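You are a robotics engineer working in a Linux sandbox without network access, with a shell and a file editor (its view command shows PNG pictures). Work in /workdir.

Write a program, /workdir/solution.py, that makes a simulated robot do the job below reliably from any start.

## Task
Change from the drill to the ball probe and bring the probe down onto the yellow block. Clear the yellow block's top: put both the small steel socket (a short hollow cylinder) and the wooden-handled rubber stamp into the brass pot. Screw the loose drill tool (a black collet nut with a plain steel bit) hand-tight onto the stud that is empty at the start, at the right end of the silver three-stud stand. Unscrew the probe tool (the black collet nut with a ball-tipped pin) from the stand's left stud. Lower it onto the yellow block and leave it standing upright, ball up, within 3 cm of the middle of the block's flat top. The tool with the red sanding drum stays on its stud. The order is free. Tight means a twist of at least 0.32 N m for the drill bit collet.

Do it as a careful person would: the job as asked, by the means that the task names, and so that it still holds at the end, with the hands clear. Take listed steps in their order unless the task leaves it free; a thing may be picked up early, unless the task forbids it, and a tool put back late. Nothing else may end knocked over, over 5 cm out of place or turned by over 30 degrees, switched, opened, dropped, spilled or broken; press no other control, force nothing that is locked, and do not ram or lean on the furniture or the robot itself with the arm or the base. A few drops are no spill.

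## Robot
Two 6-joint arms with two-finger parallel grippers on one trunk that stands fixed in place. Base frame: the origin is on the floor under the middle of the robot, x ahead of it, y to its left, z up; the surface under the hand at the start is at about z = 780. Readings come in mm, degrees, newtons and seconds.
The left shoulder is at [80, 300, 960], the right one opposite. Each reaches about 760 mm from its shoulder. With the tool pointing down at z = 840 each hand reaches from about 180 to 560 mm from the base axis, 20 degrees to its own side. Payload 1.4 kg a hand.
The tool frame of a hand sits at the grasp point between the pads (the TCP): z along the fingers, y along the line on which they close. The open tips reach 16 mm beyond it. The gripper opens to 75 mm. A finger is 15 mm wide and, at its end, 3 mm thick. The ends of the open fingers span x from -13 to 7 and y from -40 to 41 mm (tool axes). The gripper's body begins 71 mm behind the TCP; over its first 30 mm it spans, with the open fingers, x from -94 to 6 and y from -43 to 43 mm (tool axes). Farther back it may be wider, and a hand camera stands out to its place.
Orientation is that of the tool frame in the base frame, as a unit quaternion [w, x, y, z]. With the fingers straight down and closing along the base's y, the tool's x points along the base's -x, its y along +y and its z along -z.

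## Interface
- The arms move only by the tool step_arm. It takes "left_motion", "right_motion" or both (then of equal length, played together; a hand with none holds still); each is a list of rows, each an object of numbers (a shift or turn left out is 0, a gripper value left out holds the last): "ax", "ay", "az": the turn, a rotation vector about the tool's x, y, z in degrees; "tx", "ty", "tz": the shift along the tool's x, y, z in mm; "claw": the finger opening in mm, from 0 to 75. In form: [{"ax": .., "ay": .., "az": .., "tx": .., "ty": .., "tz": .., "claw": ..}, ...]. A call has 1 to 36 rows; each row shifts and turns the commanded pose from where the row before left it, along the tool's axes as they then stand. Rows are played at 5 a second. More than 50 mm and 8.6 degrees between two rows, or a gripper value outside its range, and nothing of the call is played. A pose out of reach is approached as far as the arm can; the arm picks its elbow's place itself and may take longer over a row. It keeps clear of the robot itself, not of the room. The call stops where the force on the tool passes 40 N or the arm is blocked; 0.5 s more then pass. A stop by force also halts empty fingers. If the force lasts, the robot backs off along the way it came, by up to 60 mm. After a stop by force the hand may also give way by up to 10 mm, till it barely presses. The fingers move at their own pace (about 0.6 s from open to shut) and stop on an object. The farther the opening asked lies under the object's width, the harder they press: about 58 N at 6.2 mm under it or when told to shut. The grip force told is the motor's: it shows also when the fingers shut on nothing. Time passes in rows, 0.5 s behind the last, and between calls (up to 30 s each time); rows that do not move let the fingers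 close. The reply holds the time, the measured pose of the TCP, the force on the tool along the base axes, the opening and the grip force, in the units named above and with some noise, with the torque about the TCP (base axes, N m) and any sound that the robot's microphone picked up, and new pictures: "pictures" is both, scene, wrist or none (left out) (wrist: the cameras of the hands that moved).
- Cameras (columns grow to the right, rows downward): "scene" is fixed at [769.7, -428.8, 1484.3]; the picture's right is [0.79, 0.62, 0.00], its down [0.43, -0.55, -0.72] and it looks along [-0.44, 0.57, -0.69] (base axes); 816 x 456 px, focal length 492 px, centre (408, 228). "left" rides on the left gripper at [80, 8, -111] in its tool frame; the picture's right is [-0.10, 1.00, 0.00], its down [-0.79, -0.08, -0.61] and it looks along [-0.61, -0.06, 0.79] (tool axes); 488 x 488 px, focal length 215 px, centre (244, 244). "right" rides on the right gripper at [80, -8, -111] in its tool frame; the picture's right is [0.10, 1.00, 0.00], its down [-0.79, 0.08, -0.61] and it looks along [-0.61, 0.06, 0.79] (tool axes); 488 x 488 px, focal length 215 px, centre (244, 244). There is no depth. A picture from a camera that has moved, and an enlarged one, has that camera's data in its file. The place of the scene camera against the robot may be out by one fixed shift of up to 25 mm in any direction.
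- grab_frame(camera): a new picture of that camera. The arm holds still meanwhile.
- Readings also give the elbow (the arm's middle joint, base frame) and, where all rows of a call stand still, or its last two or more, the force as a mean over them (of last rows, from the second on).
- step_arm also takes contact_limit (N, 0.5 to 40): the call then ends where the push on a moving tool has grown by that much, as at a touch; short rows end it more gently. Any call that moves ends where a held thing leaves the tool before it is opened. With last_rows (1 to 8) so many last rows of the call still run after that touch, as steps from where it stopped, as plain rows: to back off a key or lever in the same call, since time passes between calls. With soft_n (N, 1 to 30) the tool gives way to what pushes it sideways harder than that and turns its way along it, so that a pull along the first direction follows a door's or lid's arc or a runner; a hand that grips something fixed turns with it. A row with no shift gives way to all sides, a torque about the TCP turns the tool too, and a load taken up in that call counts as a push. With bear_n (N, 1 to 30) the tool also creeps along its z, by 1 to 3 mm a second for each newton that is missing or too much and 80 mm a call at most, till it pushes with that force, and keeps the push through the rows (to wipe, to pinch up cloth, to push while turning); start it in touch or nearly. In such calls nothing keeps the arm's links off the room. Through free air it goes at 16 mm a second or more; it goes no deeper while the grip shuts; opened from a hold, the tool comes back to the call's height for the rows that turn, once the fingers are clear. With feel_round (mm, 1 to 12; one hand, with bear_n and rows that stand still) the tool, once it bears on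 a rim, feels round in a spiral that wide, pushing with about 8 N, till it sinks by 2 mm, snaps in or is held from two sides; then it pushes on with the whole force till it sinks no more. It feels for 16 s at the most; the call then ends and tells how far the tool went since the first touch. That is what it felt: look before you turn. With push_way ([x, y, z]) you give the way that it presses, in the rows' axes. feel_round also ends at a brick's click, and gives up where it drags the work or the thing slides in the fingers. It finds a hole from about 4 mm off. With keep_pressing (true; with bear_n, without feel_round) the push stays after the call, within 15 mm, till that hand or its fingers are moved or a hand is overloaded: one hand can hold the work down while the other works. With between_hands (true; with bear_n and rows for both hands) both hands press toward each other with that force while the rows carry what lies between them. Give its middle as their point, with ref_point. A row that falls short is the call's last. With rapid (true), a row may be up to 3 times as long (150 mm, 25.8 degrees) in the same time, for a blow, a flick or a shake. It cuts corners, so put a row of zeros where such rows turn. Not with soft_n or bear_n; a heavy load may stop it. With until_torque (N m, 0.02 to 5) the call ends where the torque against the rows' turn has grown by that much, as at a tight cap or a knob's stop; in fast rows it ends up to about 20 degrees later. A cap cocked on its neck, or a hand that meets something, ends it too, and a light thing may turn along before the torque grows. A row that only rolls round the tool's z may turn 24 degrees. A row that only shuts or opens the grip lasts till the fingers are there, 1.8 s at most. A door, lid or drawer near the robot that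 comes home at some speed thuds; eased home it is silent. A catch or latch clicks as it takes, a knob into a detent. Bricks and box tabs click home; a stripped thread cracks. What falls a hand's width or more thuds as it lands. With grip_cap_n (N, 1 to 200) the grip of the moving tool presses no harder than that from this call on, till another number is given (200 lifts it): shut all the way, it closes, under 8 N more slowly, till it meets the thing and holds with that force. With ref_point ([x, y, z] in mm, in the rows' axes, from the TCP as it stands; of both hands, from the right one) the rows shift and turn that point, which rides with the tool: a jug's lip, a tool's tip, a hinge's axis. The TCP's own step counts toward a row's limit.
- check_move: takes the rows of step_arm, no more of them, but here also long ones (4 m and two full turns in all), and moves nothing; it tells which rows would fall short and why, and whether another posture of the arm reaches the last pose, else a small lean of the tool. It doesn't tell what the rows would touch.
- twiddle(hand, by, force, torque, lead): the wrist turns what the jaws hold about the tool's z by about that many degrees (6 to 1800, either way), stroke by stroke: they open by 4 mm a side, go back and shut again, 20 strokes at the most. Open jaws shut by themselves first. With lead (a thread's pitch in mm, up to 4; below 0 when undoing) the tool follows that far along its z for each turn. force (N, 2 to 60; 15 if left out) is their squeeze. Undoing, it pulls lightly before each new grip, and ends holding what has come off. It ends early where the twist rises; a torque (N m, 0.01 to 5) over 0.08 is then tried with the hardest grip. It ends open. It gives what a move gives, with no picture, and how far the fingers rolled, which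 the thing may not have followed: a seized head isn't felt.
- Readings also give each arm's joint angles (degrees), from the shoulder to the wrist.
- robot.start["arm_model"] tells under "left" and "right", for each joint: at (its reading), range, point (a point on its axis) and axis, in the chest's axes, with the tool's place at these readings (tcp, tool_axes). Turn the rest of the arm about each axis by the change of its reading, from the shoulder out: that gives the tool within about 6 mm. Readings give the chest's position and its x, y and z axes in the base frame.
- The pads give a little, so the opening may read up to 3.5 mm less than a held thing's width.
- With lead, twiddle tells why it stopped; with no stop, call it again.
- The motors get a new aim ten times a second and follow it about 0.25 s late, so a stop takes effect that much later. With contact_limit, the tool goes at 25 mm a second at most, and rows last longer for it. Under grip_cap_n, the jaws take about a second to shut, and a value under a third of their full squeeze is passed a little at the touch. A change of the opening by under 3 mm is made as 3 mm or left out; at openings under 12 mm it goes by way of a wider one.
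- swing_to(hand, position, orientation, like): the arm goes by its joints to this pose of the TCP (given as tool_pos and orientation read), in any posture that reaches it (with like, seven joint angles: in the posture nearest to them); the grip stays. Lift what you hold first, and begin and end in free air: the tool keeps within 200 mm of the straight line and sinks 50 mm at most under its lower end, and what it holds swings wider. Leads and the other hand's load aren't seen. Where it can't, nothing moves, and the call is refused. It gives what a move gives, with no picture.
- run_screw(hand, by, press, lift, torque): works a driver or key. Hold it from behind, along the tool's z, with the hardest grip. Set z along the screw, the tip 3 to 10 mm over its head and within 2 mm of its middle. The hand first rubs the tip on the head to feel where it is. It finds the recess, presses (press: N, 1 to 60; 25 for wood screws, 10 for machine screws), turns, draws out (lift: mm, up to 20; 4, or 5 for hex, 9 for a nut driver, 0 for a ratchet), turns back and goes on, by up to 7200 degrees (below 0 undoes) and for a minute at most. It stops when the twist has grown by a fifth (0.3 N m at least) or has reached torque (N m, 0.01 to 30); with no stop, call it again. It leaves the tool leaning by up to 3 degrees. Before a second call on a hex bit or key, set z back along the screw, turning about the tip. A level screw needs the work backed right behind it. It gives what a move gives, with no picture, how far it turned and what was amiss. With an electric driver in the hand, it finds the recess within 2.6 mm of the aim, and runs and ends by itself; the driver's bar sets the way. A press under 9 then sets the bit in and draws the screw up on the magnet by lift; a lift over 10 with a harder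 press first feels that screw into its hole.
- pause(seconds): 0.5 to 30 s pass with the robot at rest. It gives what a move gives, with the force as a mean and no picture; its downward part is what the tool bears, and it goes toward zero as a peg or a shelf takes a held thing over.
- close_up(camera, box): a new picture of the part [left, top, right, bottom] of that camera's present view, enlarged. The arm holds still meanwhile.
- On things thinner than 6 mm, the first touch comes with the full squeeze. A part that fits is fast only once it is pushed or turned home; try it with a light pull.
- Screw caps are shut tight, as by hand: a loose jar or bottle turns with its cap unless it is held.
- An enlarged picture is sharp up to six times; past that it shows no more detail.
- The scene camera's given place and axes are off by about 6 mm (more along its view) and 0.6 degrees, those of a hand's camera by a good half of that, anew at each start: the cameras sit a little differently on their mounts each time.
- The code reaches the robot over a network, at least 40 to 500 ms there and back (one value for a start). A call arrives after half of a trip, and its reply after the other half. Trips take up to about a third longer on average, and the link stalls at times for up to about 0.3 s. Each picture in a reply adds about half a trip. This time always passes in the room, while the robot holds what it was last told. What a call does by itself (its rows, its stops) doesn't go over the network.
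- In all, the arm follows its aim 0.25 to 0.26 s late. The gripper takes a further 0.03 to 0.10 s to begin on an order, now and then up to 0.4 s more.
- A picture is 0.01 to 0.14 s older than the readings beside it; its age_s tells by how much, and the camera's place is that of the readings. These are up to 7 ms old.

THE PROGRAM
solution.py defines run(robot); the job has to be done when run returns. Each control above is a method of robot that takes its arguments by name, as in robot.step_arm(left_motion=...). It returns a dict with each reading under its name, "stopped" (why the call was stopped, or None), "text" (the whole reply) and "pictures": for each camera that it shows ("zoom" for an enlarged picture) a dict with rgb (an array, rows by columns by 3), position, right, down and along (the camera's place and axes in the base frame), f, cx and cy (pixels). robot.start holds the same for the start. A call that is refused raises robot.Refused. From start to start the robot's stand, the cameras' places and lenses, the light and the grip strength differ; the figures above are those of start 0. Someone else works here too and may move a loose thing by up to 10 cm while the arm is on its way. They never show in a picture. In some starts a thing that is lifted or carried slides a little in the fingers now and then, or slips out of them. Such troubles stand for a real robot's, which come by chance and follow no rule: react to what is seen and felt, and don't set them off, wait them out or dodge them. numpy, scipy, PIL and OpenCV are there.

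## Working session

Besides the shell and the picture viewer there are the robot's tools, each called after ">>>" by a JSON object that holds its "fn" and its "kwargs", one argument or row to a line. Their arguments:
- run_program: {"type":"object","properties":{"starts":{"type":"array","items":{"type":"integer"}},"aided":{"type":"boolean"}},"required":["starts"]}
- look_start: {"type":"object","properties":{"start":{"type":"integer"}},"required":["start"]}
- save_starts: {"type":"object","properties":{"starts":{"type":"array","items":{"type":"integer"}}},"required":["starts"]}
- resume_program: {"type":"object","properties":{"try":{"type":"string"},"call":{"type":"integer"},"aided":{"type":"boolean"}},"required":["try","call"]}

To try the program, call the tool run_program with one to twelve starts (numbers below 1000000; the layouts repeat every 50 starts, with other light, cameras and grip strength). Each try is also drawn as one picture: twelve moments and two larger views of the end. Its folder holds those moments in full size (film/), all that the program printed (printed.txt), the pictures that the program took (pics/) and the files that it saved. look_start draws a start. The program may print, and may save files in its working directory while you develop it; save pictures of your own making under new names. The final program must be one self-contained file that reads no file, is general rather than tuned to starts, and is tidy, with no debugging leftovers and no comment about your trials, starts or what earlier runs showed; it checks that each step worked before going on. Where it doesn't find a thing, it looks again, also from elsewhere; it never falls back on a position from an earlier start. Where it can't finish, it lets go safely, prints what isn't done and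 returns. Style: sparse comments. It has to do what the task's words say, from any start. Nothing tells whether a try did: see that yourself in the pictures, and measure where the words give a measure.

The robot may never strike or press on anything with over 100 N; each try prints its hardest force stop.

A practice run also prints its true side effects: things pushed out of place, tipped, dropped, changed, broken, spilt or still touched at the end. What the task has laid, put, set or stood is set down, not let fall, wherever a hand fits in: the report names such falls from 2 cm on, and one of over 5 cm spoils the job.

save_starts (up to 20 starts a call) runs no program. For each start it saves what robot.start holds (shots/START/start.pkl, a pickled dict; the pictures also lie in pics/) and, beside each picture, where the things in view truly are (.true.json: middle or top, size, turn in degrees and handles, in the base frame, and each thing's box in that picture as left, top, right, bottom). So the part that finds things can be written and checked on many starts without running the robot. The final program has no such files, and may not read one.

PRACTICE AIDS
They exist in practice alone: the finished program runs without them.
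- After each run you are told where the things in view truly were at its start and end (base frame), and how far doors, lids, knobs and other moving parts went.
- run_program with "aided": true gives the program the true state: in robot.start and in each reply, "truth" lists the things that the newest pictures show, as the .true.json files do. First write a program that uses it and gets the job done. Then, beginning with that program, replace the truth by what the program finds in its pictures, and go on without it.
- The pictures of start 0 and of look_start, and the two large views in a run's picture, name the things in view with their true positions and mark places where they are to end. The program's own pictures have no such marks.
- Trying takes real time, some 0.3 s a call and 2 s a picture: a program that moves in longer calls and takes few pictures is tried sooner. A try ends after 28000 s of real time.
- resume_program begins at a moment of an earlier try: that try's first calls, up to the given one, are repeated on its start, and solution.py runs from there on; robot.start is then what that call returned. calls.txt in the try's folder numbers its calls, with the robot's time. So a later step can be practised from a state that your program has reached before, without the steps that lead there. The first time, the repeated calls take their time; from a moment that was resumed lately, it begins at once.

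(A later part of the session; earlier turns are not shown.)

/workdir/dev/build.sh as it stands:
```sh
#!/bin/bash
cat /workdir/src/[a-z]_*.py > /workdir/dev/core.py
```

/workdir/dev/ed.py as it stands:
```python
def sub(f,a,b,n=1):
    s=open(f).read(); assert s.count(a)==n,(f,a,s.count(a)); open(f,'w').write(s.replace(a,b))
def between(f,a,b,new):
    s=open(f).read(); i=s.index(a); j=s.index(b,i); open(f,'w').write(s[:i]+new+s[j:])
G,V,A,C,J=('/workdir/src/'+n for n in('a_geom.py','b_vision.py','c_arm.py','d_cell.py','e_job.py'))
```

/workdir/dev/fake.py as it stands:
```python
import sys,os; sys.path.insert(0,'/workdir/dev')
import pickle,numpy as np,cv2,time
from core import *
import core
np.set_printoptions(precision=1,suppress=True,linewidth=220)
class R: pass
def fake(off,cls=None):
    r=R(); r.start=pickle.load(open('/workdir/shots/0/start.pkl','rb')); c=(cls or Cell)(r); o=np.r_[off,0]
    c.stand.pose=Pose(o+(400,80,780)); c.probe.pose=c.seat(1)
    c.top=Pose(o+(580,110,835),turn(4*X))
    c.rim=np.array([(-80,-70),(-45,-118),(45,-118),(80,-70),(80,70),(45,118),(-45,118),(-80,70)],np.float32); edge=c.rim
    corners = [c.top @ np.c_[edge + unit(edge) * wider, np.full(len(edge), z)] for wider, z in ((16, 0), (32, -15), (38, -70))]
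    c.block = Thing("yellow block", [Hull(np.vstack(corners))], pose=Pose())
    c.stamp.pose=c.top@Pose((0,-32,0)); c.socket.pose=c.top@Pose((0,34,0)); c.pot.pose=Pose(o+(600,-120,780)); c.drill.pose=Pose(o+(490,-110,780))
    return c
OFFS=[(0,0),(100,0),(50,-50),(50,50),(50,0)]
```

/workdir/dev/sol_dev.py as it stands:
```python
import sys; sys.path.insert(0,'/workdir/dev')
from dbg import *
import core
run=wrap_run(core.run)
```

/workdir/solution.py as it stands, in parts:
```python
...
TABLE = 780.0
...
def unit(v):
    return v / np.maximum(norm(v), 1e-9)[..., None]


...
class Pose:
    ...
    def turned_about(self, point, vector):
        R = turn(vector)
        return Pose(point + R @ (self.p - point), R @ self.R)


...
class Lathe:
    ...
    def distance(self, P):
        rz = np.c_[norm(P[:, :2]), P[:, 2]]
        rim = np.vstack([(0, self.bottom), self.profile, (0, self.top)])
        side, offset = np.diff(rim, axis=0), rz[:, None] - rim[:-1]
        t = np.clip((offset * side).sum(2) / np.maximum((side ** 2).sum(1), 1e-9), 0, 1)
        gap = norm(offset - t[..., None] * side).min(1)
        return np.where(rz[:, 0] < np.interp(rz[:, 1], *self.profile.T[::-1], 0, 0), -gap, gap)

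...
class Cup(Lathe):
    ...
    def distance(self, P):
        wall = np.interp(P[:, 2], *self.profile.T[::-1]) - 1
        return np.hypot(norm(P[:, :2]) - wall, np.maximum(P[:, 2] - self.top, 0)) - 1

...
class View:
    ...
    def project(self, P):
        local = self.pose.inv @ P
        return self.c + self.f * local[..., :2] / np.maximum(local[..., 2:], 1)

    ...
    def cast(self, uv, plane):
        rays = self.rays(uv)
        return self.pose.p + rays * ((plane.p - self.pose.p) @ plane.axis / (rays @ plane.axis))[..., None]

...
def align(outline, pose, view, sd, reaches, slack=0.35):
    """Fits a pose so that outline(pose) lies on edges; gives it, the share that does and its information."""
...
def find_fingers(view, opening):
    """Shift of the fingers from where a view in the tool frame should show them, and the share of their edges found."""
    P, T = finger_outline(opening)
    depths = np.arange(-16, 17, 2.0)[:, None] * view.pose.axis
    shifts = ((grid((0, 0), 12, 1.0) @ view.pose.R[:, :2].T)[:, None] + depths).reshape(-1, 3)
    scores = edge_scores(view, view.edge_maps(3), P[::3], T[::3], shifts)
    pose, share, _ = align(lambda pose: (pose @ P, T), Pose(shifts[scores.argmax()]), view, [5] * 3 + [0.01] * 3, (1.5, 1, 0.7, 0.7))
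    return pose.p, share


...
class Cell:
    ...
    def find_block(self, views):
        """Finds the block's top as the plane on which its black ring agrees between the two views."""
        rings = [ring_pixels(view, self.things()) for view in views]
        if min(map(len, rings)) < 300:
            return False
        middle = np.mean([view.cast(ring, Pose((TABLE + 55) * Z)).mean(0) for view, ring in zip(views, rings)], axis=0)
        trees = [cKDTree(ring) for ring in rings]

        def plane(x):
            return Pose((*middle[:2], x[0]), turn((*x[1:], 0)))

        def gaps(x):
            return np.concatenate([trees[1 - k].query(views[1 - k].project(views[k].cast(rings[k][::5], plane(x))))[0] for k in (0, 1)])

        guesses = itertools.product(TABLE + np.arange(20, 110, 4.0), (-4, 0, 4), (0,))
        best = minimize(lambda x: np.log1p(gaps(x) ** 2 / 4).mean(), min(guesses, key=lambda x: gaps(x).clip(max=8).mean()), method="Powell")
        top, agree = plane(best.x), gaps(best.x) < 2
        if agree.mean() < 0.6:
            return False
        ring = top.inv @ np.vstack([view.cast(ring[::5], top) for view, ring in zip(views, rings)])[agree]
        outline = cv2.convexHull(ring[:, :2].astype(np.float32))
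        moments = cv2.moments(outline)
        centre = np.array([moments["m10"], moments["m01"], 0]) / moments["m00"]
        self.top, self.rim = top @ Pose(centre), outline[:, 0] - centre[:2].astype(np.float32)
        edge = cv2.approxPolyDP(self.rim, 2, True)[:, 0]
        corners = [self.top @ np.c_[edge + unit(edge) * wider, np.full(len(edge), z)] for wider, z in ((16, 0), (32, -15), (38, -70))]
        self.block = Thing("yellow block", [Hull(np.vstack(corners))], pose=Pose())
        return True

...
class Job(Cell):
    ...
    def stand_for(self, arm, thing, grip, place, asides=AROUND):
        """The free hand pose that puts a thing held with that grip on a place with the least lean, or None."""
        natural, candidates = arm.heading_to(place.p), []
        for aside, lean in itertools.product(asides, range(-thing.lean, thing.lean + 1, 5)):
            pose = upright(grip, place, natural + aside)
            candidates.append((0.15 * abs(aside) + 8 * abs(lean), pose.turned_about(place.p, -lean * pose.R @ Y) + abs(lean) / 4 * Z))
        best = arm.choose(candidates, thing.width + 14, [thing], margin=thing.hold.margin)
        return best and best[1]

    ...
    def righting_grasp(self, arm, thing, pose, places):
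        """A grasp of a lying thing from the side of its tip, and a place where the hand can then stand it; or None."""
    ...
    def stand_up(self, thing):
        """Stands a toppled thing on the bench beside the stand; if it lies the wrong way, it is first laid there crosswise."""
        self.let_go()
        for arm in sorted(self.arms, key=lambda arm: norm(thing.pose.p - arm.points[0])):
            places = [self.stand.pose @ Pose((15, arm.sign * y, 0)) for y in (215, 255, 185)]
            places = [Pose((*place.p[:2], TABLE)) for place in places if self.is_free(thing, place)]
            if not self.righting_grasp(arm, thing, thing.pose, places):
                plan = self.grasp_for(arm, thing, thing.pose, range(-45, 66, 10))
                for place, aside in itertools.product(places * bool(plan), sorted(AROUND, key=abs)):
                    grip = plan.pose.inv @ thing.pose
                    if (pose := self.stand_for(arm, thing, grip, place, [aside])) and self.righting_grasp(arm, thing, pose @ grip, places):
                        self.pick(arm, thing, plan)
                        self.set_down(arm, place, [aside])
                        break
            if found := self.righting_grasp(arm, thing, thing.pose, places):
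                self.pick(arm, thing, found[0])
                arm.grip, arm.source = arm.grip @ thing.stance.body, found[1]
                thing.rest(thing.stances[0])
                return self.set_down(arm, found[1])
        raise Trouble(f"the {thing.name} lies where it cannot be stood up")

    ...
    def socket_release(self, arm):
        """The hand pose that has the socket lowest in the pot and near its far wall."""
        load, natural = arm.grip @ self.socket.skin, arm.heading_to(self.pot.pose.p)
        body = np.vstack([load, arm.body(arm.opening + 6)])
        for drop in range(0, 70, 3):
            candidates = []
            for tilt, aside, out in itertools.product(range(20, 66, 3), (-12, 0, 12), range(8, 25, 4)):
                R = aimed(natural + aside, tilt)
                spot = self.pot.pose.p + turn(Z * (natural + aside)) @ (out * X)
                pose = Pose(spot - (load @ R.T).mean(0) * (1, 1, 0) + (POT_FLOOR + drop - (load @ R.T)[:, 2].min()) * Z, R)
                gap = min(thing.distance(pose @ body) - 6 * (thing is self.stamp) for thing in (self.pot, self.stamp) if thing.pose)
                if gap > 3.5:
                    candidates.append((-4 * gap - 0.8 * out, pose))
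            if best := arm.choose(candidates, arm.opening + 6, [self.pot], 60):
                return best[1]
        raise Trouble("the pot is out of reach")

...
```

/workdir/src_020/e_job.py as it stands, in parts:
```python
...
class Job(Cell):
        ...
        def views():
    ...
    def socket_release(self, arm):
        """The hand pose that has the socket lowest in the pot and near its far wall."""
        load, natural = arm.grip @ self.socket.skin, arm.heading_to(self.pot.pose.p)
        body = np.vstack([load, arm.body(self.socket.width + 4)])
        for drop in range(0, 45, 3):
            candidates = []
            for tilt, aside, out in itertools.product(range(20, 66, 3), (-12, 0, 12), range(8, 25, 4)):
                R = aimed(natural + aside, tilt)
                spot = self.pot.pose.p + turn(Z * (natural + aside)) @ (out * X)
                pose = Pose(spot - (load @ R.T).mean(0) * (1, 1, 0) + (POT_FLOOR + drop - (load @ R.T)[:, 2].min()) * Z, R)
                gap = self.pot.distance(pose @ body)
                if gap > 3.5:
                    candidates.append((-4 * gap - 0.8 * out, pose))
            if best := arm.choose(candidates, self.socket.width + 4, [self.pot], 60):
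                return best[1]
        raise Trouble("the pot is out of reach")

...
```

```bash
cd /workdir/dev; python - <<'E'
from ed import *
sub(V,'''    pose, share, _ = align(lambda pose: (pose @ P, T), Pose(shifts[scores.argmax()]), view, [5] * 3 + [0.01] * 3, (1.5, 1, 0.7, 0.7))
''','''    guess = Pose(shifts[scores.argmax()])
    pose, share, _ = align(lambda pose: (pose @ P, T), guess, view, [5] * 3 + [0.01] * 3, (1.5, 1, 0.7, 0.7))
''')
sub(C,'''            return np.concatenate([trees[1 - k].query(views[1 - k].project(views[k].cast(rings[k][::5], plane(x))))[0] for k in (0, 1)])
''','''            spots = [view.cast(ring[::5], plane(x)) for view, ring in zip(views, rings)]
            return np.concatenate([tree.query(view.project(P))[0] for tree, view, P in zip(trees, views, spots[::-1])][::-1])
''')
sub(C,'''        guesses = itertools.product(TABLE + np.arange(20, 110, 4.0), (-4, 0, 4), (0,))
        best = minimize(lambda x: np.log1p(gaps(x) ** 2 / 4).mean(), min(guesses, key=lambda x: gaps(x).clip(max=8).mean()), method="Powell")
''','''        guesses = itertools.product(TABLE + np.arange(20, 110, 4.0), (-4, 0, 4), (0,))
        guess = min(guesses, key=lambda x: gaps(x).clip(max=8).mean())
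        best = minimize(lambda x: np.log1p(gaps(x) ** 2 / 4).mean(), guess, method="Powell")
''')
sub(C,'''        corners = [self.top @ np.c_[edge + unit(edge) * wider, np.full(len(edge), z)] for wider, z in ((16, 0), (32, -15), (38, -70))]
''','''        corners = [self.top @ np.insert(edge + unit(edge) * wider, 2, z, axis=1) for wider, z in ((16, 0), (32, -15), (38, -70))]
''')
sub(J,'''            candidates.append((0.15 * abs(aside) + 8 * abs(lean), pose.turned_about(place.p, -lean * pose.R @ Y) + abs(lean) / 4 * Z))
''','''            pose = pose.turned_about(place.p, -lean * pose.R @ Y) + abs(lean) / 4 * Z
            candidates.append((0.15 * abs(aside) + 8 * abs(lean), pose))
''')
sub(J,'''                    if (pose := self.stand_for(arm, thing, grip, place, [aside])) and self.righting_grasp(arm, thing, pose @ grip, places):
''','''                    pose = self.stand_for(arm, thing, grip, place, [aside])
                    if pose and self.righting_grasp(arm, thing, pose @ grip, places):
''')
sub(J,'''                gap = min(thing.distance(pose @ body) - 6 * (thing is self.stamp) for thing in (self.pot, self.stamp) if thing.pose)
''','''                gap = self.pot.distance(pose @ body)
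                if self.stamp.pose:
                    gap = min(gap, self.stamp.distance(pose @ body) - 6)
''')
sub(C,'''            spots = [view.cast(ring[::5], plane(x)) for view, ring in zip(views, rings)]
            return np.concatenate([tree.query(view.project(P))[0] for tree, view, P in zip(trees, views, spots[::-1])][::-1])
''','''            spots = [view.cast(ring[::5], plane(x)) for view, ring in zip(views, rings)]
            return np.concatenate([trees[1 - k].query(views[1 - k].project(spots[k]))[0] for k in (0, 1)])
''')
E
./build.sh; awk 'length>130{print FILENAME": "FNR": "length}' ../src/*; python plan.py | md5sum; cp sol_dev.py ../solution.py
```

```text
8ba4841486dcd1208383a88377cbd4a7  -
```

>>> {"fn": "run_program", "kwargs": {
  "starts": [85,79,80,82,83,84,86,87,88,89,111,116]
}}

```text
start 85: the program ran to its end; ended at 732 s after 400 calls; force stops 0; side effects: none; picture: runs/033_start85/film.png
truly, at the start (base frame, mm): socket middle [680.0, 144.0, 852.0], turned -90.0 degrees; brass oil pot middle [700.0, -120.0, 820.0], turned -90.0 degrees; rubber stamp middle [680.0, 78.0, 872.0], turned -90.0 degrees; right collet stud middle [500.0, -5.0, 809.0], turned -90.0 degrees; left collet stud middle [500.0, 165.0, 809.0], turned -90.0 degrees; ball probe collet middle [500.0, 165.0, 853.0], turned -90.0 degrees; yellow block top top [680.0, 110.0, 835.0], turned 0.0 degrees; sanding block middle [480.0, 480.0, 795.0], turned -80.0 degrees; sanding drum collet middle [500.0, 80.0, 853.0], turned -90.0 degrees; drill bit collet middle [590.0, -110.0, 817.0], turned -90.0 degrees; small yellow block middle [678.0, 110.0, 813.0], turned 0.0 degrees; sponge middle [480.0, 630.0, 796.0]; index card middle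 [610.0, 640.0, 781.0], turned -95.0 degrees
truly, at the end (base frame, mm): socket middle [728.0, -112.0, 798.0], turned -129.0 degrees; brass oil pot middle [705.0, -119.0, 820.0], turned -89.0 degrees; rubber stamp middle [691.0, -122.0, 841.0], turned -135.0 degrees; right collet stud middle [500.0, -5.0, 809.0], turned -90.0 degrees; left collet stud middle [500.0, 165.0, 809.0], turned -90.0 degrees; ball probe collet middle [692.0, 108.0, 873.0], turned -42.0 degrees; yellow block top top [680.0, 110.0, 835.0], turned 0.0 degrees; sanding drum collet middle [500.0, 80.0, 853.0], turned -90.0 degrees; drill bit collet middle [500.0, -5.0, 853.0], turned -7.0 degrees

start 79: the program ran to its end; ended at 620 s after 400 calls; force stops 0; side effects: none; picture: runs/033_start79/film.png
truly, at the start (base frame, mm): socket middle [630.0, 144.0, 852.0], turned -90.0 degrees; brass oil pot middle [650.0, -120.0, 820.0], turned -90.0 degrees; rubber stamp middle [630.0, 78.0, 872.0], turned -90.0 degrees; right collet stud middle [450.0, -5.0, 809.0], turned -90.0 degrees; left collet stud middle [450.0, 165.0, 809.0], turned -90.0 degrees; ball probe collet middle [450.0, 165.0, 853.0], turned -90.0 degrees; yellow block top top [630.0, 110.0, 835.0], turned 0.0 degrees; sanding block middle [430.0, 480.0, 795.0], turned -80.0 degrees; sanding drum collet middle [450.0, 80.0, 853.0], turned -90.0 degrees; drill bit collet middle [540.0, -110.0, 817.0], turned -90.0 degrees; small yellow block middle [628.0, 110.0, 813.0], turned 0.0 degrees; sponge middle [430.0, 630.0, 796.0]; index card middle [560.0, 640.0, 781.0], turned -95.0 degrees; molded cover middle [730.0, 570.0, 797.0], turned -86.0 degrees
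truly, at the end (base frame, mm): socket middle [680.0, -112.0, 798.0], turned -132.0 degrees; brass oil pot middle [657.0, -119.0, 820.0], turned -90.0 degrees; rubber stamp middle [645.0, -123.0, 841.0], turned -106.0 degrees; right collet stud middle [450.0, -5.0, 809.0], turned -90.0 degrees; left collet stud middle [450.0, 165.0, 809.0], turned -90.0 degrees; ball probe collet middle [634.0, 105.0, 872.0], turned -78.0 degrees; yellow block top top [630.0, 110.0, 835.0], turned 0.0 degrees; sanding block middle [430.0, 480.0, 795.0], turned -80.0 degrees; sanding drum collet middle [450.0, 80.0, 853.0], turned -90.0 degrees; sponge middle [430.0, 630.0, 796.0]; drill bit collet middle [450.0, -5.0, 853.0], turned -9.0 degrees; index card middle [560.0, 640.0, 781.0], turned -95.0 degrees

start 80: the program ran to its end; ended at 593 s after 393 calls; force stops 0; side effects: none; picture: runs/033_start80/film.png
truly, at the start (base frame, mm): socket middle [580.0, 144.0, 852.0], turned -90.0 degrees; brass oil pot middle [600.0, -120.0, 820.0], turned -90.0 degrees; rubber stamp middle [580.0, 78.0, 872.0], turned -90.0 degrees; right collet stud middle [400.0, -5.0, 809.0], turned -90.0 degrees; left collet stud middle [400.0, 165.0, 809.0], turned -90.0 degrees; ball probe collet middle [400.0, 165.0, 853.0], turned -90.0 degrees; yellow block top top [580.0, 110.0, 835.0], turned 0.0 degrees; sanding block middle [380.0, 480.0, 795.0], turned -80.0 degrees; sanding drum collet middle [400.0, 80.0, 853.0], turned -90.0 degrees; drill bit collet middle [490.0, -110.0, 817.0], turned -90.0 degrees; small yellow block middle [578.0, 110.0, 813.0], turned 0.0 degrees; sponge middle [380.0, 630.0, 796.0]; index card middle [510.0, 640.0, 781.0],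 turned -95.0 degrees; molded cover middle [680.0, 570.0, 797.0], turned -86.0 degrees; scrap tin middle [800.0, 350.0, 818.0], turned -90.0 degrees
truly, at the end (base frame, mm): socket middle [612.0, -115.0, 798.0], turned -78.0 degrees; brass oil pot middle [606.0, -118.0, 820.0], turned -90.0 degrees; rubber stamp middle [606.0, -118.0, 851.0], turned -108.0 degrees; right collet stud middle [400.0, -5.0, 809.0], turned -90.0 degrees; left collet stud middle [400.0, 165.0, 809.0], turned -90.0 degrees; ball probe collet middle [580.0, 111.0, 873.0], turned -78.0 degrees; yellow block top top [580.0, 110.0, 835.0], turned 0.0 degrees; sanding block middle [380.0, 480.0, 795.0], turned -80.0 degrees; sanding drum collet middle [400.0, 80.0, 853.0], turned -90.0 degrees; sponge middle [380.0, 630.0, 796.0]; drill bit collet middle [400.0, -5.0, 853.0], turned -15.0 degrees; index card middle [510.0, 640.0, 781.0], turned -95.0 degrees; small yellow block middle [578.0, 110.0, 813.0], turned 0.0 degrees

start 82: the program ran to its end; ended at 682 s after 409 calls; force stops 0; side effects: none; picture: runs/033_start82/film.png
truly, at the start (base frame, mm): socket middle [630.0, 94.0, 852.0], turned -90.0 degrees; brass oil pot middle [650.0, -170.0, 820.0], turned -90.0 degrees; rubber stamp middle [630.0, 28.0, 872.0], turned -90.0 degrees; right collet stud middle [450.0, -55.0, 809.0], turned -90.0 degrees; left collet stud middle [450.0, 115.0, 809.0], turned -90.0 degrees; ball probe collet middle [450.0, 115.0, 853.0], turned -90.0 degrees; yellow block top top [630.0, 60.0, 835.0], turned 0.0 degrees; sanding block middle [430.0, 430.0, 795.0], turned -80.0 degrees; drill bit collet middle [540.0, -160.0, 817.0], turned -90.0 degrees; sanding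 drum collet middle [450.0, 30.0, 853.0], turned -90.0 degrees; sponge middle [430.0, 580.0, 796.0]; small yellow block middle [628.0, 60.0, 813.0], turned 0.0 degrees; index card middle [560.0, 590.0, 781.0], turned -95.0 degrees; molded cover middle [730.0, 520.0, 797.0], turned -86.0 degrees
truly, at the end (base frame, mm): socket middle [682.0, -166.0, 798.0], turned -167.0 degrees; brass oil pot middle [658.0, -169.0, 820.0], turned -90.0 degrees; rubber stamp middle [645.0, -172.0, 842.0], turned -107.0 degrees; right collet stud middle [450.0, -55.0, 809.0], turned -90.0 degrees; left collet stud middle [450.0, 115.0, 809.0], turned -90.0 degrees; ball probe collet middle [634.0, 63.0, 873.0], turned -92.0 degrees; yellow block top top [630.0, 60.0, 835.0], turned 0.0 degrees; drill bit collet middle [450.0, -55.0, 853.0], turned -19.0 degrees; sanding drum collet middle [450.0, 30.0, 853.0], turned -90.0 degrees

start 83: the program ran to its end; ended at 680 s after 421 calls; force stops 0; side effects: none; picture: runs/033_start83/film.png
truly, at the start (base frame, mm): socket middle [630.0, 194.0, 852.0], turned -90.0 degrees; brass oil pot middle [650.0, -70.0, 820.0], turned -90.0 degrees; rubber stamp middle [630.0, 128.0, 872.0], turned -90.0 degrees; right collet stud middle [450.0, 45.0, 809.0], turned -90.0 degrees; left collet stud middle [450.0, 215.0, 809.0], turned -90.0 degrees; ball probe collet middle [450.0, 215.0, 853.0], turned -90.0 degrees; yellow block top top [630.0, 160.0, 835.0], turned 0.0 degrees; sanding drum collet middle [450.0, 130.0, 853.0], turned -90.0 degrees; sanding block middle [430.0, 530.0, 795.0], turned -80.0 degrees; small yellow block middle [628.0, 160.0, 813.0], turned 0.0 degrees; drill bit collet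 middle [540.0, -60.0, 817.0], turned -90.0 degrees; sponge middle [430.0, 680.0, 796.0]; index card middle [560.0, 690.0, 781.0], turned -95.0 degrees
truly, at the end (base frame, mm): socket middle [679.0, -58.0, 798.0], turned -120.0 degrees; brass oil pot middle [658.0, -69.0, 820.0], turned -88.0 degrees; rubber stamp middle [646.0, -75.0, 841.0], turned -136.0 degrees; right collet stud middle [450.0, 45.0, 809.0], turned -90.0 degrees; left collet stud middle [450.0, 215.0, 809.0], turned -90.0 degrees; ball probe collet middle [636.0, 157.0, 873.0], turned -74.0 degrees; yellow block top top [630.0, 160.0, 835.0], turned 0.0 degrees; sanding block middle [430.0, 530.0, 795.0], turned -80.0 degrees; sanding drum collet middle [450.0, 130.0, 853.0], turned -90.0 degrees; drill bit collet middle [450.0, 45.0, 853.0], turned -16.0 degrees; sponge middle [430.0, 680.0, 796.0]; small yellow block middle [628.0, 160.0, 813.0], turned 0.0 degrees

start 84: the program ran to its end; ended at 725 s after 381 calls; force stops 0; side effects: none; picture: runs/033_start84/film.png
truly, at the start (base frame, mm): socket middle [630.0, 144.0, 852.0], turned -90.0 degrees; brass oil pot middle [650.0, -120.0, 820.0], turned -90.0 degrees; rubber stamp middle [630.0, 78.0, 872.0], turned -90.0 degrees; right collet stud middle [450.0, -5.0, 809.0], turned -90.0 degrees; left collet stud middle [450.0, 165.0, 809.0], turned -90.0 degrees; ball probe collet middle [450.0, 165.0, 853.0], turned -90.0 degrees; yellow block top top [630.0, 110.0, 835.0], turned 0.0 degrees; sanding block middle [430.0, 480.0, 795.0], turned -80.0 degrees; sanding drum collet middle [450.0, 80.0, 853.0], turned -90.0 degrees; drill bit collet middle [540.0, -110.0, 817.0], turned -90.0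 degrees; small yellow block middle [628.0, 110.0, 813.0], turned 0.0 degrees; sponge middle [430.0, 630.0, 796.0]; index card middle [560.0, 640.0, 781.0], turned -95.0 degrees; molded cover middle [730.0, 570.0, 797.0], turned -86.0 degrees
truly, at the end (base frame, mm): socket middle [678.0, -111.0, 798.0], turned -130.0 degrees; brass oil pot middle [656.0, -118.0, 820.0], turned -90.0 degrees; rubber stamp middle [650.0, -120.0, 847.0], turned -104.0 degrees; right collet stud middle [450.0, -5.0, 809.0], turned -90.0 degrees; left collet stud middle [450.0, 165.0, 809.0], turned -90.0 degrees; ball probe collet middle [635.0, 109.0, 873.0], turned -82.0 degrees; yellow block top top [630.0, 110.0, 835.0], turned 0.0 degrees; sanding block middle [430.0, 480.0, 795.0], turned -80.0 degrees; sponge middle [430.0, 630.0, 796.0]; sanding drum collet middle [450.0, 80.0, 853.0], turned -90.0 degrees; drill bit collet middle [450.0, -5.0, 853.0], turned -16.0 degrees

start 86: the program ran to its end; ended at 693 s after 374 calls; force stops 0; side effects: none; picture: runs/033_start86/film.png
truly, at the start (base frame, mm): socket middle [630.0, 94.0, 852.0], turned -90.0 degrees; brass oil pot middle [650.0, -170.0, 820.0], turned -90.0 degrees; rubber stamp middle [630.0, 28.0, 872.0], turned -90.0 degrees; right collet stud middle [450.0, -55.0, 809.0], turned -90.0 degrees; left collet stud middle [450.0, 115.0, 809.0], turned -90.0 degrees; ball probe collet middle [450.0, 115.0, 853.0], turned -90.0 degrees; yellow block top top [630.0, 60.0, 835.0], turned 0.0 degrees; sanding block middle [430.0, 430.0, 795.0], turned -80.0 degrees; drill bit collet middle [540.0, -160.0, 817.0], turned -90.0 degrees; sanding drum collet middle [450.0, 30.0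, 853.0], turned -90.0 degrees; sponge middle [430.0, 580.0, 796.0]; small yellow block middle [628.0, 60.0, 813.0], turned 0.0 degrees; index card middle [560.0, 590.0, 781.0], turned -95.0 degrees; molded cover middle [730.0, 520.0, 797.0], turned -86.0 degrees
truly, at the end (base frame, mm): socket middle [679.0, -165.0, 798.0], turned -156.0 degrees; brass oil pot middle [657.0, -170.0, 820.0], turned -89.0 degrees; rubber stamp middle [644.0, -171.0, 842.0], turned -108.0 degrees; right collet stud middle [450.0, -55.0, 809.0], turned -90.0 degrees; left collet stud middle [450.0, 115.0, 809.0], turned -90.0 degrees; ball probe collet middle [638.0, 57.0, 873.0], turned -78.0 degrees; yellow block top top [630.0, 60.0, 835.0], turned 0.0 degrees; drill bit collet middle [450.0, -55.0, 853.0], turned -11.0 degrees; sanding drum collet middle [450.0, 30.0, 853.0], turned -90.0 degrees

start 87: the program ran to its end; ended at 1006 s after 594 calls; force stops 0; side effects: none; picture: runs/033_start87/film.png
truly, at the start (base frame, mm): socket middle [630.0, 194.0, 852.0], turned -90.0 degrees; brass oil pot middle [650.0, -70.0, 820.0], turned -90.0 degrees; rubber stamp middle [630.0, 128.0, 872.0], turned -90.0 degrees; right collet stud middle [450.0, 45.0, 809.0], turned -90.0 degrees; left collet stud middle [450.0, 215.0, 809.0], turned -90.0 degrees; ball probe collet middle [450.0, 215.0, 853.0], turned -90.0 degrees; yellow block top top [630.0, 160.0, 835.0], turned 0.0 degrees; sanding drum collet middle [450.0, 130.0, 853.0], turned -90.0 degrees; sanding block middle [430.0, 530.0, 795.0], turned -80.0 degrees; small yellow block middle [628.0, 160.0, 813.0], turned 0.0 degrees; drill bit collet middle [540.0, -60.0, 817.0],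 turned -90.0 degrees; sponge middle [430.0, 680.0, 796.0]; index card middle [560.0, 690.0, 781.0], turned -95.0 degrees
truly, at the end (base frame, mm): socket middle [717.0, -6.0, 792.0], turned -123.0 degrees; brass oil pot middle [723.0, -17.0, 820.0], turned -93.0 degrees; rubber stamp middle [630.0, 122.0, 872.0], turned -89.0 degrees; right collet stud middle [450.0, 45.0, 809.0], turned -90.0 degrees; left collet stud middle [450.0, 215.0, 809.0], turned -90.0 degrees; ball probe collet middle [670.0, 178.0, 874.0], turned -112.0 degrees; yellow block top top [630.0, 160.0, 835.0], turned 0.0 degrees; sanding block middle [430.0, 530.0, 795.0], turned -80.0 degrees; sanding drum collet middle [450.0, 130.0, 853.0], turned -90.0 degrees; drill bit collet middle [450.0, 45.0, 853.0], turned -14.0 degrees; sponge middle [430.0, 680.0, 796.0]; small yellow block middle [629.0, 160.0, 813.0], turned 0.0 degrees
Not done: put the stamp into the pot (the stamp is out of reach).
Not done: stand the probe tool on the block (the probe tool cannot be set down at [626. 158. 833.]).

start 88: the program ran to its end; ended at 639 s after 363 calls; force stops 0; side effects: none; picture: runs/033_start88/film.png
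truly, at the start (base frame, mm): socket middle [630.0, 144.0, 852.0], turned -90.0 degrees; brass oil pot middle [650.0, -120.0, 820.0], turned -90.0 degrees; rubber stamp middle [630.0, 78.0, 872.0], turned -90.0 degrees; right collet stud middle [450.0, -5.0, 809.0], turned -90.0 degrees; left collet stud middle [450.0, 165.0, 809.0], turned -90.0 degrees; ball probe collet middle [450.0, 165.0, 853.0], turned -90.0 degrees; yellow block top top [630.0, 110.0, 835.0], turned 0.0 degrees; sanding block middle [430.0, 480.0, 795.0], turned -80.0 degrees; sanding drum collet middle [450.0, 80.0, 853.0], turned -90.0 degrees; drill bit collet middle [540.0, -110.0, 817.0], turned -90.0 degrees; small yellow block middle [628.0, 110.0, 813.0], turned 0.0 degrees; index card middle [560.0, 640.0, 781.0], turned -95.0 degrees; molded cover middle [730.0, 570.0, 797.0], turned -86.0 degrees
truly, at the end (base frame, mm): socket middle [677.0, -114.0, 798.0], turned -124.0 degrees; brass oil pot middle [657.0, -119.0, 820.0], turned -90.0 degrees; rubber stamp middle [647.0, -119.0, 846.0], turned -105.0 degrees; right collet stud middle [450.0, -5.0, 809.0], turned -90.0 degrees; left collet stud middle [450.0, 165.0, 809.0], turned -90.0 degrees; ball probe collet middle [629.0, 109.0, 873.0], turned -83.0 degrees; yellow block top top [630.0, 110.0, 835.0], turned 0.0 degrees; sanding drum collet middle [450.0, 80.0, 853.0], turned -90.0 degrees; drill bit collet middle [450.0, -5.0, 853.0], turned -17.0 degrees

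start 89: the program ran to its end; ended at 743 s after 402 calls; force stops 0; side effects: none; picture: runs/033_start89/film.png
truly, at the start (base frame, mm): socket middle [630.0, 194.0, 852.0], turned -90.0 degrees; brass oil pot middle [650.0, -70.0, 820.0], turned -90.0 degrees; rubber stamp middle [630.0, 128.0, 872.0], turned -90.0 degrees; right collet stud middle [450.0, 45.0, 809.0], turned -90.0 degrees; left collet stud middle [450.0, 215.0, 809.0], turned -90.0 degrees; ball probe collet middle [450.0, 215.0, 853.0], turned -90.0 degrees; yellow block top top [630.0, 160.0, 835.0], turned 0.0 degrees; sanding drum collet middle [450.0, 130.0, 853.0], turned -90.0 degrees; sanding block middle [430.0, 530.0, 795.0], turned -80.0 degrees; small yellow block middle [628.0, 160.0, 813.0], turned 0.0 degrees; drill bit collet middle [540.0, -60.0, 817.0], turned -90.0 degrees; sponge middle [430.0, 680.0, 796.0]; index card middle [560.0, 690.0, 781.0], turned -95.0 degrees
truly, at the end (base frame, mm): socket middle [686.0, 148.0, 843.0], turned -144.0 degrees; brass oil pot middle [656.0, -70.0, 820.0], turned -87.0 degrees; rubber stamp middle [654.0, -71.0, 840.0], turned -135.0 degrees; right collet stud middle [450.0, 45.0, 809.0], turned -90.0 degrees; left collet stud middle [450.0, 215.0, 809.0], turned -90.0 degrees; ball probe collet middle [632.0, 160.0, 873.0], turned -74.0 degrees; yellow block top top [630.0, 160.0, 835.0], turned 0.0 degrees; sanding block middle [430.0, 530.0, 795.0], turned -80.0 degrees; sanding drum collet middle [450.0, 130.0, 853.0], turned -90.0 degrees; drill bit collet middle [450.0, 45.0, 853.0], turned -9.0 degrees; sponge middle [430.0, 680.0, 796.0]; small yellow block middle [628.0, 160.0, 813.0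], turned 0.0 degrees
Not done: put the socket into the pot (the socket is out of reach).

start 111: the program ran to its end; ended at 1537 s after 1035 calls; force stops 0; side effects: none; picture: runs/033_start111/film.png
truly, at the start (base frame, mm): socket middle [680.0, 144.0, 852.0], turned -90.0 degrees; brass oil pot middle [700.0, -120.0, 820.0], turned -90.0 degrees; rubber stamp middle [680.0, 78.0, 872.0], turned -90.0 degrees; right collet stud middle [500.0, -5.0, 809.0], turned -90.0 degrees; left collet stud middle [500.0, 165.0, 809.0], turned -90.0 degrees; ball probe collet middle [500.0, 165.0, 853.0], turned -90.0 degrees; yellow block top top [680.0, 110.0, 835.0], turned 0.0 degrees; sanding block middle [480.0, 480.0, 795.0], turned -80.0 degrees; sanding drum collet middle [500.0, 80.0, 853.0], turned -90.0 degrees; drill bit collet middle [590.0, -110.0, 817.0], turned -90.0 degrees; small yellow block middle [678.0, 110.0, 813.0], turned 0.0 degrees; sponge middle [480.0, 630.0, 796.0]; index card middle [610.0, 640.0, 781.0], turned -95.0 degrees
truly, at the end (base frame, mm): socket middle [642.0, 13.0, 842.0], turned -109.0 degrees; brass oil pot middle [791.0, -103.0, 820.0], turned -87.0 degrees; rubber stamp middle [665.0, 54.0, 871.0], turned -127.0 degrees; right collet stud middle [500.0, -5.0, 809.0], turned -90.0 degrees; left collet stud middle [500.0, 165.0, 809.0], turned -90.0 degrees; ball probe collet middle [732.0, 184.0, 879.0], turned -89.0 degrees; yellow block top top [680.0, 110.0, 835.0], turned 0.0 degrees; sanding drum collet middle [500.0, 80.0, 853.0], turned -90.0 degrees; drill bit collet middle [500.0, -5.0, 853.0], turned -10.0 degrees
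Not done: put the socket into the pot (the pot is out of reach).
Not done: put the stamp into the pot (the pot is out of reach).
Not done: stand the probe tool on the block (the probe tool cannot be set down at [677. 119. 832.]).

start 116: the program ran to its end; ended at 784 s after 414 calls; force stops 0; side effects: none; picture: runs/033_start116/film.png
truly, at the start (base frame, mm): socket middle [680.0, 144.0, 852.0], turned -90.0 degrees; brass oil pot middle [700.0, -120.0, 820.0], turned -90.0 degrees; rubber stamp middle [680.0, 78.0, 872.0], turned -90.0 degrees; right collet stud middle [500.0, -5.0, 809.0], turned -90.0 degrees; left collet stud middle [500.0, 165.0, 809.0], turned -90.0 degrees; ball probe collet middle [500.0, 165.0, 853.0], turned -90.0 degrees; yellow block top top [680.0, 110.0, 835.0], turned 0.0 degrees; sanding block middle [480.0, 480.0, 795.0], turned -80.0 degrees; sanding drum collet middle [500.0, 80.0, 853.0], turned -90.0 degrees; drill bit collet middle [590.0, -110.0, 817.0], turned -90.0 degrees; small yellow block middle [678.0, 110.0, 813.0], turned 0.0 degrees; index card middle [610.0, 640.0, 781.0], turned -95.0 degrees
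truly, at the end (base frame, mm): socket middle [732.0, -111.0, 798.0], turned -126.0 degrees; brass oil pot middle [709.0, -118.0, 820.0], turned -89.0 degrees; rubber stamp middle [697.0, -122.0, 842.0], turned -134.0 degrees; right collet stud middle [500.0, -5.0, 809.0], turned -90.0 degrees; left collet stud middle [500.0, 165.0, 809.0], turned -90.0 degrees; ball probe collet middle [688.0, 110.0, 873.0], turned -111.0 degrees; yellow block top top [680.0, 110.0, 835.0], turned 0.0 degrees; sanding block middle [480.0, 480.0, 795.0], turned -80.0 degrees; sanding drum collet middle [500.0, 80.0, 853.0], turned -90.0 degrees; sponge middle [480.0, 630.0, 796.0]; drill bit collet middle [500.0, -5.0, 853.0], turned -11.0 degrees
```

```bash
cd /workdir; for s in 87 89 111; do echo == $s; grep -nE "^X!|^X> (put_in_pot|pick|set_down|search|pass_over|let_go|move_probe)|^X< s" runs/033_start$s/log.txt | head -50; done
```

```text
== 87
51:X> search drill tool
52:X> pick drill tool
168:X> let_go
169:X> put_in_pot socket
170:X> search brass pot
171:X> search socket
172:X> pass_over socket
174:X> pick socket
189:X> set_down
209:X> pick socket
225:X< socket_release [11.   4.2 63. ] tilt 44 low 32 2.1s
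231:X! put_in_pot: the brass pot was not where it had been
234:X> put_in_pot socket
235:X> search brass pot
243:X> search socket
245:X< socket_release [ 4.6  1.9 76.1] tilt 65 low 47 4.8s
252:X< socket_release [ 4.5  1.8 76.1] tilt 65 low 47 5.1s
257:X< socket_release [ 4.5  1.8 76.1] tilt 65 low 49 5.0s
266:X> search brass pot
267:X> search socket
365:X> let_go
366:X> put_in_pot stamp
367:X> search brass pot
368:X> search stamp
369:X> pass_over stamp
371:X! put_in_pot: the stamp is out of reach
374:X> put_in_pot stamp
375:X> search brass pot
376:X> search stamp
377:X> pass_over stamp
379:X! put_in_pot: the stamp is out of reach
382:X> let_go
383:X> put_in_pot stamp
384:X> search brass pot
385:X> search stamp
386:X> pass_over stamp
388:X! put_in_pot: the stamp is out of reach
391:X> let_go
392:X> put_in_pot stamp
393:X> search brass pot
394:X> search stamp
395:X> pass_over stamp
397:X! put_in_pot: the stamp is out of reach
400:X> let_go
401:X> put_in_pot stamp
402:X> search brass pot
403:X> search stamp
404:X> pass_over stamp
406:X! put_in_pot: the stamp is out of reach
409:X> let_go
== 89
53:X> search drill tool
54:X> pick drill tool
182:X> let_go
183:X> put_in_pot socket
184:X> search brass pot
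185:X> search socket
186:X> pass_over socket
188:X> pick socket
193:X! pick: the socket was not where it had been
194:X! carry: the socket was not where it had been
195:X! pass_over: the socket was not where it had been
196:X! put_in_pot: the socket was not where it had been
199:X> put_in_pot socket
200:X> search brass pot
201:X> search socket
214:X> pass_over socket
217:X> pick stamp
233:X> set_down
255:X> pass_over socket
257:X! put_in_pot: the socket is out of reach
260:X> put_in_pot socket
261:X> search brass pot
262:X> search socket
263:X> pass_over socket
265:X! put_in_pot: the socket is out of reach
268:X> let_go
269:X> put_in_pot socket
270:X> search brass pot
271:X> search socket
272:X> pass_over socket
274:X! put_in_pot: the socket is out of reach
277:X> let_go
278:X> put_in_pot socket
279:X> search brass pot
280:X> search socket
281:X> pass_over socket
283:X! put_in_pot: the socket is out of reach
286:X> let_go
287:X> put_in_pot socket
288:X> search brass pot
289:X> search socket
290:X> pass_over socket
292:X! put_in_pot: the socket is out of reach
295:X> let_go
296:X> let_go
297:X> put_in_pot stamp
298:X> search brass pot
299:X> search stamp
300:X> pass_over stamp
302:X> pick stamp
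== 111
51:X> search drill tool
52:X> pick drill tool
205:X> let_go
206:X> put_in_pot socket
207:X> search brass pot
208:X> search socket
209:X> pass_over socket
211:X> pick socket
228:X> set_down
248:X> pick socket
266:X< socket_release [11.7  3.3 69.3] tilt 56 low 44 4.4s
272:X! put_in_pot: the brass pot was not where it had been
275:X> put_in_pot socket
276:X> search brass pot
288:X> search socket
290:X! socket_release: the pot is out of reach
291:X! put_in_pot: the pot is out of reach
293:X> put_in_pot socket
294:X> search brass pot
295:X> search socket
297:X! socket_release: the pot is out of reach
298:X! put_in_pot: the pot is out of reach
300:X> let_go
301:X> set_down
322:X> put_in_pot socket
323:X> search brass pot
324:X> search socket
325:X> pick socket
344:X! socket_release: the pot is out of reach
345:X! put_in_pot: the pot is out of reach
348:X> let_go
349:X> set_down
371:X> put_in_pot socket
372:X> search brass pot
373:X> search socket
374:X> pick socket
390:X! socket_release: the pot is out of reach
391:X! put_in_pot: the pot is out of reach
394:X> let_go
395:X> set_down
422:X> put_in_pot socket
423:X> search brass pot
424:X> search socket
425:X> pick socket
438:X! socket_release: the pot is out of reach
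439:X! put_in_pot: the pot is out of reach
442:X> let_go
443:X> set_down
464:X> let_go
465:X> put_in_pot stamp
```

View /workdir/runs/033_start111/film.png

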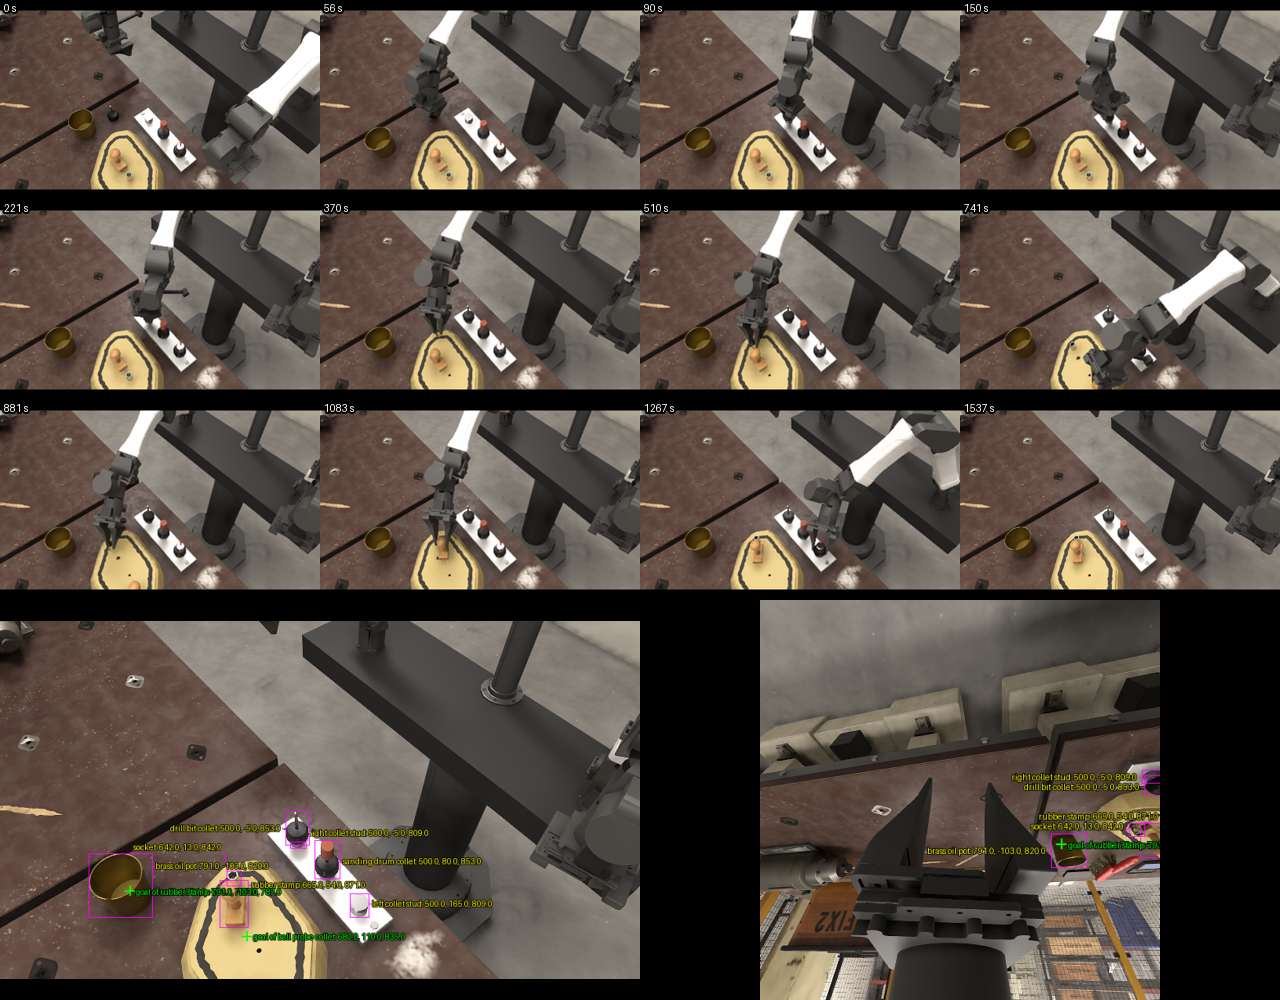

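```bash
cd /workdir; ls runs | wc -l; ls runs/033_start89 | grep -v "^fit\|^state"; sed -n 183,232p runs/033_start89/log.txt | cut -c1-220; cat dev/fake.py; cat dev/cover4.py
```

```text
133
calls.pkl
calls.txt
film
film.png
log.txt
pics
printed.txt
solution.py
X> put_in_pot socket
X> search brass pot
X> search socket
X> pass_over socket
X> carry socket
X> pick socket
#139 t=283.9 step_arm r n=19   p=[285.5, -365.2, 982.7] F=[3.6, -0.3, 2.0] M=[0.02, 0.06, 0.0] w=59.2 g=0.0
#140 t=287.4 step_arm l n=13 [39.8]  p=[628.9, 191.8, 904.6] F=[-11.7, 1.2, -3.1] M=[-0.07, 0.02, -0.01] w=40.0 g=0.0
#141 close_up {'camera': 'left', 'box': [176, 104, 303, 231]}
   detect[32] socket [642.7 180.5 838.4] [4.2 0.6 0. ] share 0.28 0.4s
X! pick: the socket was not where it had been
X! carry: the socket was not where it had been
X! pass_over: the socket was not where it had been
X! put_in_pot: the socket was not where it had been
X> back_off
#142 t=290.0 step_arm l n=4   p=[623.0, 191.9, 950.1] F=[2.0, -0.2, -0.8] M=[-0.07, -0.06, -0.04] w=40.0 g=0.2
X> put_in_pot socket
X> search brass pot
X> search socket
#143 close_up {'camera': 'left', 'box': [68, 0, 394, 326]}
   detect[33] socket share 0.00 0.2s
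   detect[34] socket [666.5 168.3 831.3] [4.7 0.7 0. ] share 0.35 0.4s
   detect[35] socket lying [627.  333.4 780. ] [ 0.  -0.  13.3] share 0.08 0.4s
   detect[36] socket lying [693.4 152.9 829.6] [  5.7   6.8 -43.8] share 0.62 1.0s
#144 close_up {'camera': 'left', 'box': [168, 142, 249, 224]}
   detect[37] socket lying [684.4 157.7 836.4] [  4.7   3.8 -46.4] share 0.90 0.2s
#145 close_up {'camera': 'left', 'box': [172, 128, 253, 209]}
   detect[38] socket [668.3 168.5 830.3] [ 4.5  0.7 -0. ] share 0.34 0.3s
#146 t=298.0 step_arm l n=13   p=[301.2, 355.5, 980.9] F=[3.7, -0.6, 2.2] M=[0.05, 0.0, 0.0] w=40.0 g=0.1
#147 close_up {'camera': 'scene', 'box': [460, 201, 596, 277]}
   detect[39] socket lying [686.5 156.5 832. ] [  4.    1.5 -48.2] share 0.94 0.3s
X> pass_over socket
X> carry socket
X> carry stamp
X> pick stamp
#148 t=308.3 step_arm l n=15 [53.5]  p=[629.7, 129.1, 941.7] F=[-8.0, 1.9, -0.9] M=[-0.03, 0.04, 0.01] w=53.0 g=0.0
#149 close_up {'camera': 'left', 'box': [124, 31, 346, 254]}
   detect[40] stamp [631.1 138.2 831.4] [  -1.7    8.1 -178.4] share 0.93 0.6s
#150 t=310.9 step_arm l n=3   p=[631.4, 124.2, 917.2] F=[6.1, -0.8, 1.2] M=[-0.08, 0.11, -0.04] w=53.0 g=0.0
#151 t=312.0 step_arm l n=1   p=[629.7, 123.5, 912.7] F=[11.5, -3.4, 1.7] M=[0.04, 0.13, 0.02] w=53.0 g=0.2
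#152 close_up {'camera': 'left', 'box': [151, 90, 330, 268]}
#153 t=314.1 pause r n=0  {'seconds': 0.7} p=[284.7, -365.5, 982.5] F=[1.6, -0.8, -0.1] M=[0.03, 0.02, 0.01] w=59.2 g=0.0
#154 close_up {'camera': 'left', 'box': [151, 90, 330, 268]}
   detect[41] stamp [630.7 137.6 834.2] [   0.     6.9 -179.3] share 0.95 0.4s
#155 t=316.3 step_arm l n=2   p=[627.1, 125.6, 904.0] F=[6.5, -2.1, 0.6] M=[0.07, 0.08, 0.02] w=53.0 g=0.1
#156 t=317.4 step_arm l n=1   p=[627.1, 124.9, 899.4] F=[-5.2, 0.8, 0.7] M=[0.0, -0.05, -0.03] w=53.0 g=0.1
#157 t=319.4 step_arm l n=2 [0.0]  p=[627.2, 125.1, 899.6] F=[-1.1, 1.4, 1.5] M=[0.04, 0.05, 0.04] w=30.0 g=54.8
#158 t=321.1 step_arm l n=4   p=[624.6, 126.2, 915.4] F=[1.4, -0.4, -2.0] M=[-0.02, -0.11, 0.0] w=30.0 g=54.9
#159 close_up {'camera': 'left', 'box': [146, 106, 339, 299]}
   fit[42] stamp [39.  -0.6 48.2] [159.7 -22.  -66.7] moved [ 1.  -0.1  0.6  0.6  0.2 -0.1] share 0.90
import sys,os; sys.path.insert(0,'/workdir/dev')
import pickle,numpy as np,cv2,time
from core import *
import core
np.set_printoptions(precision=1,suppress=True,linewidth=220)
class R: pass
def fake(off,cls=None):
    r=R(); r.start=pickle.load(open('/workdir/shots/0/start.pkl','rb')); c=(cls or Cell)(r); o=np.r_[off,0]
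    c.stand.pose=Pose(o+(400,80,780)); c.probe.pose=c.seat(1)
    c.top=Pose(o+(580,110,835),turn(4*X))
    c.rim=np.array([(-80,-70),(-45,-118),(45,-118),(80,-70),(80,70),(45,118),(-45,118),(-80,70)],np.float32); edge=c.rim
    corners = [c.top @ np.c_[edge + unit(edge) * wider, np.full(len(edge), z)] for wider, z in ((16, 0), (32, -15), (38, -70))]
    c.block = Thing("yellow block", [Hull(np.vstack(corners))], pose=Pose())
    c.stamp.pose=c.top@Pose((0,-32,0)); c.socket.pose=c.top@Pose((0,34,0)); c.pot.pose=Pose(o+(600,-120,780)); c.drill.pose=Pose(o+(490,-110,780))
    return c
OFFS=[(0,0),(100,0),(50,-50),(50,50),(50,0)]
from plan import *
off=OFFS[int(sys.argv[1])]; print(off)
for x in range(64,-65,-16):
    row=''
    for y in range(112,-81,-16):
        c=fake(off,Job); virtual(c,False); c.drill.pose=c.seat(-1); s=c.socket; s.pose=c.top@Pose((x,y,0))
        if c.inside_ring(s.pose.p)<5 or norm(np.array([x,y-34]))>105 or not c.is_free(s,s.pose,8): row+='     '; continue
        try: c.fetch(s,c.tilts_for_pot(s)); row+='%5s'%c.trace
        except Trouble: row+='%5s'%(c.trace+'X')
    print('%4d'%x,row,flush=True)
```

```bash
cd /workdir; for d in runs/02[0-9]_* runs/03[0-9]_*; do [ -f $d/log.txt ] && grep -H "X! put_in_pot: the .* was not where\|X! mount_drill: the .* was not where\|X! move_probe: the .* was not where" $d/log.txt | head -1; done | sed 's/runs.//; s/.log.txt.X! / /; s/was not where it had been//' | awk '{printf "%s %s %s; ", $1,$4,$5}'; echo; ls -d runs/02[0-9]_* runs/03[0-9]_* | wc -l; ls runs/02[0-9]_*/log.txt runs/03*/log.txt | wc -l
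```

```text
020_start10 socket ; 020_start12 socket ; 020_start14 socket ; 020_start19 socket ; 024_start20 socket ; 024_start25 socket ; 026_start26 socket ; 026_start28 socket ; 026_start34 socket ; 027_start28 socket ; 027_start45 socket ; 029_start60 socket ; 029_start63 socket ; 029_start64 socket ; 029_start69 socket ; 029_start71 socket ; 031_start76 brass pot; 032_start106 socket ; 032_start75 socket ; 032_start78 socket ; 032_start79 socket ; 032_start85 brass pot; 033_start111 brass pot; 033_start79 socket ; 033_start80 socket ; 033_start82 socket ; 033_start83 socket ; 033_start87 brass pot; 033_start89 socket ; 
107
95
```

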